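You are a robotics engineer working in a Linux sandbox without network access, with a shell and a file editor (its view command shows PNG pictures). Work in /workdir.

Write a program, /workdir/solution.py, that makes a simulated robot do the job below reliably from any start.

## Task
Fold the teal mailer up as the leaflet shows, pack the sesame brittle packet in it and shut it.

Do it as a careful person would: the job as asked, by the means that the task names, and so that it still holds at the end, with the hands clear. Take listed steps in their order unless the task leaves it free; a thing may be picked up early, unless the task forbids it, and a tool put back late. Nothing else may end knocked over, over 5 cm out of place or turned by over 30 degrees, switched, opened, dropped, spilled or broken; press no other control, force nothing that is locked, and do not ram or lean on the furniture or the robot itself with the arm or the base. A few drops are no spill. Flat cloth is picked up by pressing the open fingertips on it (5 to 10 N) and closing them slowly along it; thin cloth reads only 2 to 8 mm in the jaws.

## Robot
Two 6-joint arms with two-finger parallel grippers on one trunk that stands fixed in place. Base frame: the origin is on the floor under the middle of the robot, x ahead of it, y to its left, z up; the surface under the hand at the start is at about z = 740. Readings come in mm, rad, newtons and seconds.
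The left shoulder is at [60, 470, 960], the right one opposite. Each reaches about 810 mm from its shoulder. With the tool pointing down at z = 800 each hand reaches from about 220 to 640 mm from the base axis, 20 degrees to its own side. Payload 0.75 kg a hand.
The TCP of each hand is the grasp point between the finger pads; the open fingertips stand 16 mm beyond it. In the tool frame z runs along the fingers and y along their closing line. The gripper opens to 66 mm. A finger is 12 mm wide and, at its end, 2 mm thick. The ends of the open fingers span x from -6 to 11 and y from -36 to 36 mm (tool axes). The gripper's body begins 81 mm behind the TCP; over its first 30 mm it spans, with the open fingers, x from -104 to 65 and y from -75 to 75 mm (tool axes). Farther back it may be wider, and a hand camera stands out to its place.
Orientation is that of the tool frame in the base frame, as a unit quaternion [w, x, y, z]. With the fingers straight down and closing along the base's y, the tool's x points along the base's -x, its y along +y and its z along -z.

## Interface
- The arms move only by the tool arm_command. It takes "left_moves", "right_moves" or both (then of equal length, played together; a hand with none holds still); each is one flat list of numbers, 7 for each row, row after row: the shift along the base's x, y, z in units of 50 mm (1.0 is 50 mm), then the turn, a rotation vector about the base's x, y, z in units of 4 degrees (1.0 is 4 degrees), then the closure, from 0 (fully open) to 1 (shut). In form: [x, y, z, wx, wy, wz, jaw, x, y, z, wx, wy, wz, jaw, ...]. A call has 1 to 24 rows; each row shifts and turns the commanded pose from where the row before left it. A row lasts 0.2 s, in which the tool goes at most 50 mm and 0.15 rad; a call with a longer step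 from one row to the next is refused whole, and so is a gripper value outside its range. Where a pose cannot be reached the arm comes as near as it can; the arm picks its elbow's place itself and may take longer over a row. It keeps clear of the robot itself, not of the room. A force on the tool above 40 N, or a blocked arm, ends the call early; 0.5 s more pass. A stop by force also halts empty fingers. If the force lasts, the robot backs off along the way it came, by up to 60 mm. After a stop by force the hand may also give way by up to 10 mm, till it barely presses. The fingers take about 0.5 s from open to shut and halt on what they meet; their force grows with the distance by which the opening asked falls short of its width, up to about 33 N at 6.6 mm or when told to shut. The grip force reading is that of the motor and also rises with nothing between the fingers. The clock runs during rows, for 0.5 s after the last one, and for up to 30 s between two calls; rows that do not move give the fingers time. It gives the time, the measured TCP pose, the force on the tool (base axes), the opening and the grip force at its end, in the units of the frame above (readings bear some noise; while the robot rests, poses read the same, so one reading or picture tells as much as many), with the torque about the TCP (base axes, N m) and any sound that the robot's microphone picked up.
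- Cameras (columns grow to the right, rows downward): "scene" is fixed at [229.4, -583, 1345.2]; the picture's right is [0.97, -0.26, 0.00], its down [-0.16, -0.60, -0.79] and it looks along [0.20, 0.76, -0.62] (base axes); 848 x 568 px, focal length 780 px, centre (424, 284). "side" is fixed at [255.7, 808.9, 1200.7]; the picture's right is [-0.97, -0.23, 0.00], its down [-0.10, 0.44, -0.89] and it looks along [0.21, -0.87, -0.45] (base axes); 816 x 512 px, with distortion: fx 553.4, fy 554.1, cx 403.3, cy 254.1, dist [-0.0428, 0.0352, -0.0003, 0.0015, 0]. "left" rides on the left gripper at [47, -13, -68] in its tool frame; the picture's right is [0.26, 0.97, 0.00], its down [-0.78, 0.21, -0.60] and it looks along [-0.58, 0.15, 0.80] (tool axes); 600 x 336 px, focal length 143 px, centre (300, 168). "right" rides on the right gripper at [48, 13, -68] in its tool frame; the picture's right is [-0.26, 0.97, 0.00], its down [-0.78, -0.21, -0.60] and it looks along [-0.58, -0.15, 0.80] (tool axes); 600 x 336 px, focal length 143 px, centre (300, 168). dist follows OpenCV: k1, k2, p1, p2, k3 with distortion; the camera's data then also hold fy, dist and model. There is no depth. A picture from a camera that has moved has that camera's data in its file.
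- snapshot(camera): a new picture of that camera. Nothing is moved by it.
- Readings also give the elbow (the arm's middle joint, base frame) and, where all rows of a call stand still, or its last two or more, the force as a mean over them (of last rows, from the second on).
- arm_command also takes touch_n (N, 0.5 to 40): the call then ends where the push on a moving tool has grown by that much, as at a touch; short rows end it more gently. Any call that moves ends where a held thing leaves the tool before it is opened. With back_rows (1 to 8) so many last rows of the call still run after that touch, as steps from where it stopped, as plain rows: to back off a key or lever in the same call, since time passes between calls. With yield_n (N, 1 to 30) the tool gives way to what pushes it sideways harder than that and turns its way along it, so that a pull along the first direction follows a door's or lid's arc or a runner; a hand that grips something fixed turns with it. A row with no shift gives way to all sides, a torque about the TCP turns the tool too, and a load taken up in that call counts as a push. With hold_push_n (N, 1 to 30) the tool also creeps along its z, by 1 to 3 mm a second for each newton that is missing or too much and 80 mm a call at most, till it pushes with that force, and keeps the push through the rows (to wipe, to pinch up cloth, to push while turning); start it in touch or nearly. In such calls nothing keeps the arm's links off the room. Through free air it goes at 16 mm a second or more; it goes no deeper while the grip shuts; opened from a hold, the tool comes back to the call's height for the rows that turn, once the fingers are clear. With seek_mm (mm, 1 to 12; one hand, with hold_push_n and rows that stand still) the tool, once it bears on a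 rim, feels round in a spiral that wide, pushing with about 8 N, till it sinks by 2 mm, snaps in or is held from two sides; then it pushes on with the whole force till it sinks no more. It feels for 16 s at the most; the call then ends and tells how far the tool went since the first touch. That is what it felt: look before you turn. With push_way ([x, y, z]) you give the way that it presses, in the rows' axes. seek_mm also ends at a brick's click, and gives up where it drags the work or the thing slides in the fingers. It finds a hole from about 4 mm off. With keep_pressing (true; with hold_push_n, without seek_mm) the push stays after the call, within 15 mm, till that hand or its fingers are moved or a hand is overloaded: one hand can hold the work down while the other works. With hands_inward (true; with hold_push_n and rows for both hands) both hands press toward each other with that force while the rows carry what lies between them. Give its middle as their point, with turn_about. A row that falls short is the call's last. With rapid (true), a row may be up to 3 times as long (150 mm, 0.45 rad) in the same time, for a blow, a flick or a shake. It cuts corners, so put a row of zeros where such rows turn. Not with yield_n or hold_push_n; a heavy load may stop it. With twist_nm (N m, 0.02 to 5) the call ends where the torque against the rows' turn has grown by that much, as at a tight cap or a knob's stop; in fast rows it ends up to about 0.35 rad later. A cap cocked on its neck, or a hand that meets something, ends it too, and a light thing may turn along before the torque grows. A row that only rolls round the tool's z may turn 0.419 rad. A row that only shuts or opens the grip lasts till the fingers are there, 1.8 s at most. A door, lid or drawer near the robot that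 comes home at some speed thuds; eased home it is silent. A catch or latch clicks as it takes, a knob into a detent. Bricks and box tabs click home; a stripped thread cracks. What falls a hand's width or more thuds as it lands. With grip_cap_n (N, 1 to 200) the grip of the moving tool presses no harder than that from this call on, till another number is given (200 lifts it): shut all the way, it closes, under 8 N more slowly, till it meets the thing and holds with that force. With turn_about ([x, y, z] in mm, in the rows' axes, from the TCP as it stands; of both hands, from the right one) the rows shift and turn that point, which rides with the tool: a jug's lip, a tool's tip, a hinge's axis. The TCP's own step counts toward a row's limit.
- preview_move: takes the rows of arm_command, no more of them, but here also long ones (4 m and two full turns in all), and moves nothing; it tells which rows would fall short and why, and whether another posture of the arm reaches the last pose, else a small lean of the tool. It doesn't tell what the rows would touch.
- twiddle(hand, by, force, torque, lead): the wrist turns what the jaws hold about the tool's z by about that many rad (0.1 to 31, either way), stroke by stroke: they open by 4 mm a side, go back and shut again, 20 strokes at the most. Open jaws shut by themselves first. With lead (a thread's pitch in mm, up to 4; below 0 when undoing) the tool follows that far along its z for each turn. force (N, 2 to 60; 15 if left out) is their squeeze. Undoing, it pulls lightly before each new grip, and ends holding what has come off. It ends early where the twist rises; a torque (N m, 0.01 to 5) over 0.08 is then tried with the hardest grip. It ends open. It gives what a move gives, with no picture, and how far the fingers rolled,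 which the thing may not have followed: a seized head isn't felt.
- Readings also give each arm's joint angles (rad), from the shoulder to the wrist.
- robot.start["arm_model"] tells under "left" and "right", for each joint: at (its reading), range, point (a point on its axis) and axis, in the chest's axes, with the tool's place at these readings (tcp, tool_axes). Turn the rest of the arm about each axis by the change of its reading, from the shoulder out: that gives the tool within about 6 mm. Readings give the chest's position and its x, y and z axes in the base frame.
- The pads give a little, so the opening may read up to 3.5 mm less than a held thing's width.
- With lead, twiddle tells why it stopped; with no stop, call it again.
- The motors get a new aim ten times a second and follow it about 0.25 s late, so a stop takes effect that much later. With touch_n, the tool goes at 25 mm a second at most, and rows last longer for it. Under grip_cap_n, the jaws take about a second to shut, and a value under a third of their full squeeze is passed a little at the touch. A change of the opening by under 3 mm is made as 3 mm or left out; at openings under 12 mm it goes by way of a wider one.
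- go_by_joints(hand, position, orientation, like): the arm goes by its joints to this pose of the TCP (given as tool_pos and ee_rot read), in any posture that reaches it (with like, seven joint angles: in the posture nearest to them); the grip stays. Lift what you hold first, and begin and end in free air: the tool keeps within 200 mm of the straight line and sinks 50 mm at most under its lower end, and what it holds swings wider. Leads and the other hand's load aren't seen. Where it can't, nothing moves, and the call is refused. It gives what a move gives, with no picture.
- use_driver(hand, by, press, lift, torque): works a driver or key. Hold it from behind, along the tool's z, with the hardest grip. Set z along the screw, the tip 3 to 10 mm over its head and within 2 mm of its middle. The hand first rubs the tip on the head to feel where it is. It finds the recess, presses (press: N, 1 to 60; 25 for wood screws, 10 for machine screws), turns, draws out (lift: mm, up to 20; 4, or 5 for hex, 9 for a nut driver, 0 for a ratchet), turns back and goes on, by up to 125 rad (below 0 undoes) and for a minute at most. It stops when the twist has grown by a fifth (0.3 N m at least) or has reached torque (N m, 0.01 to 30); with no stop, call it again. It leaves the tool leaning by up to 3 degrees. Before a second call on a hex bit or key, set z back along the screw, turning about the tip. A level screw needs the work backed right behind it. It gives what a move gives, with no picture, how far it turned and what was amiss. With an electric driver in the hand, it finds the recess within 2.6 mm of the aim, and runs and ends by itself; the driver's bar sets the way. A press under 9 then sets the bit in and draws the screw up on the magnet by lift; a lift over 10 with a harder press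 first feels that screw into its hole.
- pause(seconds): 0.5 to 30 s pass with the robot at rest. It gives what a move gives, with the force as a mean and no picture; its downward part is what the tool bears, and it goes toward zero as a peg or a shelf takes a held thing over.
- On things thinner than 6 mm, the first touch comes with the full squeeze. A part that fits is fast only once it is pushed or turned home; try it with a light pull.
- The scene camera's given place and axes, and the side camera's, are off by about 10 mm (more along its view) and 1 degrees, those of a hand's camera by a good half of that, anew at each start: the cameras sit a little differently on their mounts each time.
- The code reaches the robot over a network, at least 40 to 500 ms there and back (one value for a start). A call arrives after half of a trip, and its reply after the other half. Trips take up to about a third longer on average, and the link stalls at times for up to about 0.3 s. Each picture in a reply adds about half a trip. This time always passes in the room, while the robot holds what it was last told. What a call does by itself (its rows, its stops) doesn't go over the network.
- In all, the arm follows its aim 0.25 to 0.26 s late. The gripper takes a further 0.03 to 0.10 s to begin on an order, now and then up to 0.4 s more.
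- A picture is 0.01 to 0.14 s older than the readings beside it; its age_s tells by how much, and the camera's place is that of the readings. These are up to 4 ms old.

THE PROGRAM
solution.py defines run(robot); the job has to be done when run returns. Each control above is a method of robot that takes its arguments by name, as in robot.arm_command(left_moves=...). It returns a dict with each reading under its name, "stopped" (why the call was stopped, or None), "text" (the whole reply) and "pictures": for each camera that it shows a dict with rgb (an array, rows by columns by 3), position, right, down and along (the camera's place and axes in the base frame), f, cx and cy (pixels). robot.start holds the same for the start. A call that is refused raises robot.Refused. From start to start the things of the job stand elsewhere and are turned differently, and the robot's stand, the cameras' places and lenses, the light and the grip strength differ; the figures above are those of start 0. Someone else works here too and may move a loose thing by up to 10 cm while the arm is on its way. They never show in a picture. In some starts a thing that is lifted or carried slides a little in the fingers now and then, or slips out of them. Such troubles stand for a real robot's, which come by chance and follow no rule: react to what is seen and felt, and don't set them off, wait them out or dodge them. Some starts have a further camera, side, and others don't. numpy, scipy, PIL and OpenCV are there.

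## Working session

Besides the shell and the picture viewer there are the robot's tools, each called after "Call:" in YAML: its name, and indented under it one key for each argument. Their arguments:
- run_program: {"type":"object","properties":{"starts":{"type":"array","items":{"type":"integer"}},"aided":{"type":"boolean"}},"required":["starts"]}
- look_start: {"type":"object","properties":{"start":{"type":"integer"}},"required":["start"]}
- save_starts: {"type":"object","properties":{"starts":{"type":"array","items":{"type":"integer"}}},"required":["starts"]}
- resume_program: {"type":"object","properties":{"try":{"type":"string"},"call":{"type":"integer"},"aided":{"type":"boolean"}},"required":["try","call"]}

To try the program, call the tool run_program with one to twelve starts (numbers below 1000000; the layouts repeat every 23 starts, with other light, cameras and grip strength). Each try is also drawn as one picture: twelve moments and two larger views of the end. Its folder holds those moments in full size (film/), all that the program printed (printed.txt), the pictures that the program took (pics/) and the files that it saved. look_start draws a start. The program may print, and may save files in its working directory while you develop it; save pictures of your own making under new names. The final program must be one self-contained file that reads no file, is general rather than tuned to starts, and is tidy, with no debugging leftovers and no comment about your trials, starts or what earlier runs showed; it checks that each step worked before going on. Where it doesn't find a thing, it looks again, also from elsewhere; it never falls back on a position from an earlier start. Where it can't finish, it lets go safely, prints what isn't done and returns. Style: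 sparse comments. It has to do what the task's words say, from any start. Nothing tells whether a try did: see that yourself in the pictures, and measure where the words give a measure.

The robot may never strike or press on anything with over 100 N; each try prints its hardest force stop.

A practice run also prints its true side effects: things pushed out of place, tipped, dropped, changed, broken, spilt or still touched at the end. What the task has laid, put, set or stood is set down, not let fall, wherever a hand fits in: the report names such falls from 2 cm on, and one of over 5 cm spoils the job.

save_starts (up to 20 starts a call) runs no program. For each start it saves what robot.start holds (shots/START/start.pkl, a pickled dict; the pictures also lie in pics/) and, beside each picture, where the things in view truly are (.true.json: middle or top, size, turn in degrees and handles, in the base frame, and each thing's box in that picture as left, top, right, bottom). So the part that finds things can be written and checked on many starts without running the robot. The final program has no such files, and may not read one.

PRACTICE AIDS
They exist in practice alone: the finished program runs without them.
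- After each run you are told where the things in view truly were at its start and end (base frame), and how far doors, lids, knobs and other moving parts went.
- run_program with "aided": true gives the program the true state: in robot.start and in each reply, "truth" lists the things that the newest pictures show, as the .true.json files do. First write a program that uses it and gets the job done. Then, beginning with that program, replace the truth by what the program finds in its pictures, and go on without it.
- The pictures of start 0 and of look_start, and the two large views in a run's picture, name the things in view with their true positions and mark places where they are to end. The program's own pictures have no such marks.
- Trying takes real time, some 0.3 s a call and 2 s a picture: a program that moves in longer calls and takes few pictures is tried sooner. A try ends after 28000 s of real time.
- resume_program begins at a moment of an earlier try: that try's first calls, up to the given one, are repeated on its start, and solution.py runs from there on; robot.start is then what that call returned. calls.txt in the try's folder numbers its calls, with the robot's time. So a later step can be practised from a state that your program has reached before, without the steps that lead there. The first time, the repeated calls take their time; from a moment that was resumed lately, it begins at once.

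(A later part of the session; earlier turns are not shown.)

```bash
cd /workdir && cat tmp/dry.txt && ./lg 150
```

```text
0 (237, -210) dry ok 304
   drag:575 Rq5=17
TROUBLE the right arm cannot reach [407.  61. 896.] ['raise_walls:195', 'overfold_back:276', 'arc:176', 'go:141', 'move:257']
5 (187, -110) dry ok 94
   put_packet:159 Rfilt=11 | put_packet:160 Rfilt=8 | put_packet:163 Rfilt=0
TROUBLE the right arm cannot reach [407.  61. 896.] ['raise_walls:195', 'overfold_back:276', 'arc:176', 'go:141', 'move:257']
6 (187, -110) dry ok 84
   put_packet:159 Rfilt=11 | put_packet:160 Rfilt=8 | put_packet:163 Rfilt=-4
TROUBLE the right arm cannot reach [407.  61. 896.] ['raise_walls:195', 'overfold_back:276', 'arc:176', 'go:141', 'move:257']
12 (237, -110) dry ok 104
   drag:565 Rq5=17 | drag:571 Rq5=17 | hold_flap:243 Rcyl=9 | leave:157 Rcyl=-2
13 (187, -310) dry ok 305
   drag:565 Rq5=16 | drag:571 Rq5=16 | drag:563 Rq5=16 | find_edge:185 Lbars=10 | find_edge:188 Lbars=10 | slip_under:206 Lbars=3 | slip_under:208 Lbars=3 | raise_back:251 Lbars=9
15 (287, -160) dry ok 304
   take_packet:124 Rj6=5 | take_packet:129 Rj6=5 | take_packet:137 Rj6=6 | take_packet:138 Rj6=6 | take_packet:142 Rj6=6 | lead_packet:155 Rj6=6 Rcyl=6 | put_packet:159 Rcyl=-1 | put_packet:160 Rcyl=-4 | put_packet:163 Rcyl=-4 | drag:571 Rq5=11 | drag:575 Rq5=9 | fold_ear:331 Rcyl=12
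17 (187, -260) dry ok 313
   drag:575 Rq5=17
TROUBLE the right arm cannot reach [441.  31. 896.] ['raise_walls:195', 'overfold_back:276', 'arc:176', 'go:141', 'move:257']
20 (337, -210) dry ok 94
   drag:571 Rq5=14 | drag:575 Rq5=11
TROUBLE the right arm cannot reach [512.  37. 855.] ['park_packet:168', 'take_packet:124']
22 (187, -110) dry ok 1
   
7 inspect   0.85/549 @ 423 -15 4 err 3 -2 0 
12 packet seen [ 468.5 -189.    24. ] 
== 12 the packet out of the way try 0 cpu 4 [ 186. -261.]
14 packet seen [ 468.8 -186.2   25. ] 
16 packet seen [ 470.2 -186.2   24. ] 
23 packet down 47.7  [  66.1 -211.3   12.1] F [-5 -3 10] max 3 11
25 packet seen [ 502.8 -223.2    0. ] 
29 inspect   0.85/504 @ 423 -15 4 err 3 -2 0 
== 29 the front wall creased try 0 cpu 6 [ 186. -261.]
31 look  l 0.85/140 @ 421 -14 4 err 1 -1 0 
33 look  l 0.81/104 @ 420 -15 4 err 0 -2 0 
36 look  r 0.89/86 @ 421 -15 4 err 1 -2 0 
38 look  r 0.89/94 @ 421 -14 4 err 1 -1 0 
43 dragged  [  1.  -70.4   4.9] F [  1 -11  11] max 11 15
48 inspect   0.86/507 @ 390 49 -20 err 1 0 0 
50 look  l 0.72/145 @ 390 49 -20 err 1 0 0 
52 look  l 0.64/128 @ 390 49 -20 err 1 0 0 
55 look  r 0.89/112 @ 390 49 -20 err 1 0 0 
57 look  r 0.91/111 @ 391 49 -20 err 2 0 0 
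63 dragged  [ 51.4 -84.9   4.4] F [ 4 11  3] max 12 12
68 inspect   0.85/545 @ 377 49 -41 err 2 0 0 
70 look  r 0.84/127 @ 377 49 -41 err 2 0 0 
72 look  r 0.90/128 @ 377 50 -41 err 2 1 0 
74 hold  [ -1.5 -66.7   4. ] F [-2  6 12] max 3 13
76 look  l 0.85/79 @ 376 50 -41 err 1 2 0 
78 look  l 0.77/99 @ 376 50 -41 err 1 2 0 
80 landed  [ -4.  273.3   3.2] F [-9 -3  7] max 11 13
81 edge  [ -4.9 268.3   3.2] F [ 0 10  9] max 13 14
83 peel  [ -7.2 216.4 110.9] F [11  4 -3] max 11 15
84 peeled  [ -4.5 284.8  49.7] F [-12  -5   2] max 12 15
86 under  [ -3.7 262.4  23.1] F [14  6 -5] max 15 14
88 swept  [ -4.4  19.6 296.5] F [-14   0  -5] max 14 15
97 inspect   0.89/461 @ 375 47 -40 err 2 0 0 
== 97 the front wall creased try 1 cpu 9 
99 look  r 0.84/127 @ 375 47 -40 err 2 0 0 
101 look  r 0.89/129 @ 375 47 -40 err 2 0 0 
104 hold  [  0.6 -67.9   3.7] F [ 0  5 16] max 5 16
106 look  l 0.85/80 @ 374 47 -40 err 1 1 0 
108 look  l 0.79/88 @ 374 48 -40 err 1 2 0 
110 landed  [ -7.2 271.    2.9] F [-12  -4   7] max 14 17
111 edge  [ -1.7 260.1   2.9] F [ 0  6 12] max 13 16
113 peel  [ -4.1 210.1 111. ] F [ 3  1 -5] max 5 18
114 peeled  [ -0.4 276.8  54.8] F [-12  -5   1] max 13 17
116 under  [  0.9 255.2  30.1] F [14  7 -5] max 15 17
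118 swept  [  4.9  15.6 296.7] F [-15   1  -6] max 16 17
127 inspect   0.89/468 @ 373 47 -40 err 2 1 0 
== 127 the front wall creased try 2 cpu 9 
129 look  r 0.85/126 @ 373 47 -40 err 2 1 0 
131 look  r 0.89/129 @ 373 46 -40 err 2 0 0 
134 hold  [ -0.2 -68.4   3.4] F [ 1  8 16] max 5 17
136 look  l 0.86/81 @ 372 46 -40 err 1 1 0 
138 look  l 0.79/89 @ 372 47 -39 err 1 2 1 
140 landed  [ -6.9 270.5   2.7] F [0 0 9] max 8 15
141 edge  [ -4.3 250.2   9.6] F [4 2 1] max 4 17
143 peel  [-10.3 201.5 109.9] F [ 2  1 -5] max 5 16
144 peeled  [ -5.5 264.7  58.8] F [-11  -3   1] max 11 15
146 under  [ -4.1 243.1  35.3] F [13  4 -4] max 14 15
148 swept  [  0.1  12.1 292. ] F [-14   3  -5] max 14 16
157 inspect   0.86/487 @ 371 44 -40 err 1 1 0 
== 157 the front wall creased try 3 cpu 10 
STOP
END 157 [370.  43. -40.] {'w-': 0, 'be-': 0, 'lid': 0, 'B': 0, 'T': 1, 'o-': 0, 't-': 0, 'i-': 0, 'w+': 0, 'be+': 0, 'fe-': 0, 'F': 0, 'fe+': 0, 'o+':
```

```bash
cd /workdir && wc -l core.py sight.py steps.py job.py dev.py && cat core.py
```

```text
  294 core.py
  368 sight.py
  576 steps.py
  300 job.py
   70 dev.py
 1608 total
import re

import numpy as np
from scipy.optimize import least_squares
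from scipy.spatial.transform import Rotation

TABLE = 740.0
HANDS = ("left", "right")
DOWN = np.array([0.0, 0.0, -1.0])
TIP = np.array([3.3, 0.0, 16.0])
JAW = np.array([0.0, 33.0, 0.0])


class Trouble(Exception):
    """A step did not go as meant; the caller may look again and repeat it."""


def unit(v):
    v = np.asarray(v, float)
    return v / np.linalg.norm(v)


def turn(rotvec):
    return Rotation.from_rotvec(rotvec).as_matrix()


def rotvec(R):
    return Rotation.from_matrix(R).as_rotvec()


def about_z(degrees):
    return turn([0, 0, np.radians(degrees)])


def cos_sin(degrees):
    return np.cos(np.radians(degrees)), np.sin(np.radians(degrees))


def wrap(degrees):
    return (degrees + 180) % 360 - 180


def tool_axes(lean_x, lean_y, camera):
    """Fingers down, the hand leaning by these degrees, its camera side toward that azimuth."""
    z = -unit([np.tan(np.radians(lean_x)), np.tan(np.radians(lean_y)), 1])
    x = np.array([*cos_sin(camera), 0])
    x = unit(x - z * (x @ z))
    return np.stack([x, np.cross(z, x), z], 1)


class Arm:
    """Kinematics of one arm, in the six joints that move."""

    MOVING = [0, 1, 3, 4, 5, 6]

    def __init__(self, start, name):
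        model, chest = start["arm_model"][name], np.array([0, 0, 960.0])
        self.q0 = np.array(model["at"])[self.MOVING]
        self.range = np.array(model["range"])[self.MOVING]
        self.range[1, 1] -= 0.12
        self.points = np.array(model["point"])[self.MOVING] + chest
        self.axes = np.array([unit(model["axis"][j]) for j in self.MOVING])
        self.cross = [np.cross(np.eye(3), a) for a in self.axes]
        self.p0 = np.array(model["tcp"]) + chest
        self.R0 = Rotation.from_matrix(np.array(model["tool_axes"]).T).as_matrix()

    def ease(self, p, R):
        """How many degrees a pose lies from the limits of wrist and elbow."""
        q = self.posture(p, R)
        if q is None:
            return -90
        return min(np.degrees(q[4]) - 19, 165 - abs(np.degrees(q[5])), np.degrees(1.1 - q[1]), np.degrees(self.range[2, 1] - q[2]) - 12)

    def chain(self, q):
        R, t, axes, points = np.eye(3), np.zeros(3), [], []
        for axis, point, K, d in zip(self.axes, self.points, self.cross, q - self.q0):
            axes.append(R @ axis)
            points.append(R @ point + t)
            r = np.eye(3) + np.sin(d) * K + (1 - np.cos(d)) * K @ K
            t, R = t + R @ (point - r @ point), R @ r
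        return R @ self.p0 + t, R @ self.R0, np.array(axes), np.array(points)

    def pose(self, q):
        return self.chain(q)[:2]

    def solve(self, p, R, q):
        for _ in range(60):
            p1, R1, axes, points = self.chain(q)
            miss = np.r_[p - p1, 200 * rotvec(R @ R1.T)]
            if np.abs(miss).max() < 0.02:
                break
            J = np.vstack([np.cross(axes, p1 - points).T, 200 * axes.T])
            step = np.linalg.solve(J.T @ J + 4 * np.eye(6), J.T @ miss)
            q = np.clip(q + step * min(1, 0.3 / np.abs(step).max()), *self.range.T)
        return q, np.linalg.norm(miss)

    def posture(self, p, R):
        """Joints for a pose with the wrist unflipped, or None."""
        heading = np.arctan2(*(p - self.points[0])[1::-1]) - np.arctan2(*(self.p0 - self.points[0])[1::-1])
        for roll in (0, 2, -2):
            seed = np.array([self.q0[0] + heading * self.axes[0, 2], 0.6, 1.2, 0, 1.3, roll])
            q, miss = self.solve(p, R, seed)
            if miss < 1 and abs(q[3]) < 2 and q[4] > 0.15:
                return q
        return None


class Hand:
    """Turns wanted joint angles into rows that make up for the soft joints' sag and friction."""

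    STIFFNESS = np.array([220, 235, 260, 75, 100, 30.0])

    def __init__(self, start, name):
        self.name, self.arm, self.error = name, Arm(start, name), np.zeros(6)
        self.read(start)
        self.q, self.sent = self.measured.copy(), self.reading
        self.sense, self.bias, self.push = np.zeros(6), np.zeros(6), np.zeros(3)
        self.tip, self.jaw = TIP, 0.0

    def read(self, reply):
        w, x, y, z = reply[self.name + "_ee_rot"]
        self.reading = np.array(reply[self.name + "_tool_pos"], float), Rotation.from_quat([x, y, z, w]).as_matrix()
        self.force = np.array(reply[self.name + "_wrist_force"], float)
        self.torque = np.array(reply[self.name + "_torque"], float)
        self.opening = reply[self.name + "_opening"]
        self.joints = self.arm.solve(*self.reading, np.array(reply[self.name + "_joint angles"])[Arm.MOVING])[0]
        self.measured = self.joints + self.error
        self.p, self.R = self.arm.pose(self.measured)

    def correct(self, error):
        """Take the joints to lie this far from their readings."""
        self.q, self.error, self.measured = self.q + error - self.error, error, self.joints + error
        self.p, self.R = self.arm.pose(self.measured)

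    def at(self):
        return self.p + self.R @ self.tip

    def aim(self):
        p, R = self.arm.pose(self.q)
        return p + R @ self.tip, R

    def command(self, q):
        p, R, axes, points = self.arm.chain(q)
        reach = np.hypot(*(points[4] - points[1])[:2])
        sag = np.array([0, -0.055 * reach, -5.5, 2, 0, 1.5])
        friction = np.array([2.8, 9 + 0.024 * reach, 7.3, 3.5, 4.7, 3.5])
        load = np.cross(axes, p + R @ self.tip - points) @ self.push / self.STIFFNESS
        return self.arm.pose(q - self.error + self.bias + (sag + friction * self.sense + load) / 1000)

    def row(self, q, jaw, push):
        self.q, self.jaw, self.push = q, jaw, push
        (p0, R0), (p, R) = self.sent, self.command(q)
        self.sent = (p, R)
        return np.r_[(p - p0) / 50, rotvec(R @ R0.T) / np.radians(4), jaw]

    def levers(self, q):
        p, R, axes, points = self.arm.chain(q)
        return np.cross(axes, p + R @ self.tip - points)

    def give(self, force):
        """How far the fingertip yields to a force."""
        J = self.levers(self.q)
        return J.T @ (J @ force / self.STIFFNESS) / 1000

    def strained(self):
        """Where the motors aim the hand, reckoned from the load that they report."""
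        p, R, axes, points = self.arm.chain(self.joints)
        load = np.cross(axes, p - points) @ self.force / 1000 + axes @ self.torque
        return self.arm.pose(self.joints - load / self.STIFFNESS)[0]

    def line(self, way, step):
        """Joint path through waypoints (tip, axes, jaw, push); what is None or left out stays."""
        now, q, path = [*self.aim(), self.jaw, self.push], self.q, []
        for point in way:
            new = [old if v is None else np.asarray(v, float) for v, old in zip([*point, *[None] * 4], now)]
            shift, spin = new[0] - now[0], rotvec(new[1] @ now[1].T)
            n = int(max((np.linalg.norm(shift) + 20 * np.linalg.norm(spin)) / step, np.linalg.norm(spin) / 0.1)) + 1
            for k in np.arange(1, n + 1) / n:
                R = turn(spin * k) @ now[1]
                q, miss = self.arm.solve(now[0] + shift * k - R @ self.tip, R, q)
                if miss > 1:
                    raise Trouble(f"the {self.name} arm cannot reach {np.round(new[0])}")
                path.append((q, float(now[2] + (new[2] - now[2]) * k), now[3] + (new[3] - now[3]) * k))
            now = new
        return path

    def swing(self, tip, R, jaw):
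        """Joint path straight to a pose, for travel through free air."""
        goal = self.arm.posture(tip - R @ self.tip, R)
        if goal is None:
            raise Trouble(f"the {self.name} arm cannot reach {np.round(tip)}")
        n = int(np.max(np.abs(goal - self.q) / [0.07, 0.07, 0.08, 0.12, 0.12, 0.13])) + 2
        return [(self.q + (goal - self.q) * k / n, jaw, np.zeros(3)) for k in range(1, n + 1)]


class Rig:
    """Both hands and the calls that move them."""

    carrying, clicks = False, 0

    def __init__(self, robot):
        self.robot = robot
        self.left, self.right = self.hands = [Hand(robot.start, name) for name in HANDS]

    def take(self, reply):
        for hand in self.hands:
            hand.read(reply)
        self.clicks += sum(line.count("click") for line in reply["text"].split("\n") if line.startswith("heard"))
        return reply

    def play(self, paths, learn=False, **options):
        """Send the hands along joint paths together; with learn, their lag at the end corrects later moves."""
        n = max(len(path) for path in paths.values())
        paths = {hand: path + [path[-1]] * (n - len(path)) for hand, path in paths.items()}
        rows, settled = {}, {}
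        for hand, path in paths.items():
            path = [(hand.q, hand.jaw, hand.push)] + path
            steps = np.diff([q for q, _, _ in path], axis=0)
            rows[hand], run = [], np.zeros(6)
            for point, step in zip(path, [steps[0], *steps]):
                sense = np.where(np.abs(step) > 3e-4, np.sign(step), hand.sense)
                run = np.where(sense == hand.sense, run, 0) + np.abs(step)
                hand.sense = sense
                rows[hand].append(hand.row(*point))
            settled[hand] = run > 0.008
        size = np.max([np.maximum(np.linalg.norm(r[:, :3], axis=1), np.linalg.norm(r[:, 3:6], axis=1) / 2.14)
                       for r in map(np.array, rows.values())], axis=0)
        cuts = (size * 1.01).astype(int) + 1
        for hand in rows:
            rows[hand] = np.array(rows[hand])
            rows[hand][:, :6] /= cuts[:, None]
            rows[hand] = np.repeat(rows[hand], cuts, axis=0)
        for first in range(0, cuts.sum(), 24):
            moves = {hand.name + "_moves": r[first:first + 24].ravel().tolist() for hand, r in rows.items()}
            reply = self.take(self.robot.arm_command(**moves, **options))
            why = reply["stopped"] or ("an arm fell short" if "out of reach" in reply["text"] else None)
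            if why:
                row = re.search(r"row (\d+)", why)
                done = min(max(np.searchsorted(np.cumsum(cuts), first + int(row[1]) if row else first) - 1, 0), n - 1)
                rest = {hand: [(hand.q, hand.jaw, hand.push)] for hand in self.hands}
                for hand in self.hands:
                    hand.sent = hand.reading
                    if hand in paths:
                        hand.q, hand.jaw = paths[hand][done][:2]
                        rest[hand] = paths[hand][min(done + 1, n - 1):]
                if "held thing" in why and not self.carrying:
                    return self.play(rest, learn, **options)
                for hand in self.hands:
                    hand.q, hand.push = hand.measured.copy(), np.zeros(3)
                raise Trouble(why)
        if learn:
            for hand in paths:
                hand.bias = np.clip(hand.bias + 0.8 * np.where(settled[hand], hand.q - hand.measured, 0), -0.02, 0.02)
        return reply

    def move(self, hand, *way, step=20, **options):
        return self.play({hand: hand.line(way, step)}, **options)

    def bear(self, hand, point, force):
        """Push with a force on something that the fingertip rests against at a point."""
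        q = hand.line([(point,)], 1000)[-1][0]
        hand.q, hand.sense = q, np.sign(hand.levers(q) @ force)
        self.play({hand: [(q, hand.jaw, (hand.push + force) / 2), (q, hand.jaw, force)]})

    def press(self, hand, force):
        """Bear down till the fingertip rests on something, and keep that push."""
        spot, free = hand.aim()[0], -hand.give(DOWN * force)[2]
        for _ in range(8):
            before = hand.at()
            self.bear(hand, (*spot[:2], before[2]), DOWN * force)
            sunk = before[2] - hand.at()[2]
            if sunk < 0.6 * free:
                spot = hand.at()
            if sunk < 0.6 + 0.1 * free:
                return
        raise Trouble(f"the {hand.name} hand found nothing to press on")

    def skim(self, hand, *way, rows=0):
        """Move along a way while the robot keeps the fingertip lightly on the table."""
        before = hand.sent[0] - hand.strained()
        self.move(hand, *way, *[()] * rows, step=3, hold_push_n=3, push_way=DOWN.tolist())
        crept = (hand.strained() + before - hand.sent[0]) * [0, 0, 1]
        hand.sent = (hand.sent[0] + crept, hand.sent[1])
        hand.q = hand.line([((*hand.aim()[0][:2], hand.at()[2]),)], 1000)[-1][0]
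        hand.push = hand.push * [1, 1, 0] + DOWN * 3

    def anchor(self, hand, rise=12):
        """Rise a little by an absolute move, after which the commanded pose is known exactly."""
        hand.q = hand.arm.solve(hand.p - DOWN * rise, hand.R, hand.measured)[0]
        hand.sense, hand.push = np.sign(hand.q - hand.measured), np.zeros(3)
        p, R = hand.sent = hand.command(hand.q)
        x, y, z, w = Rotation.from_matrix(R).as_quat().tolist()
        self.take(self.robot.go_by_joints(hand=hand.name, position=p.tolist(), orientation=[w, x, y, z],
                                          like=np.insert(hand.q, 2, 0).tolist()))
```

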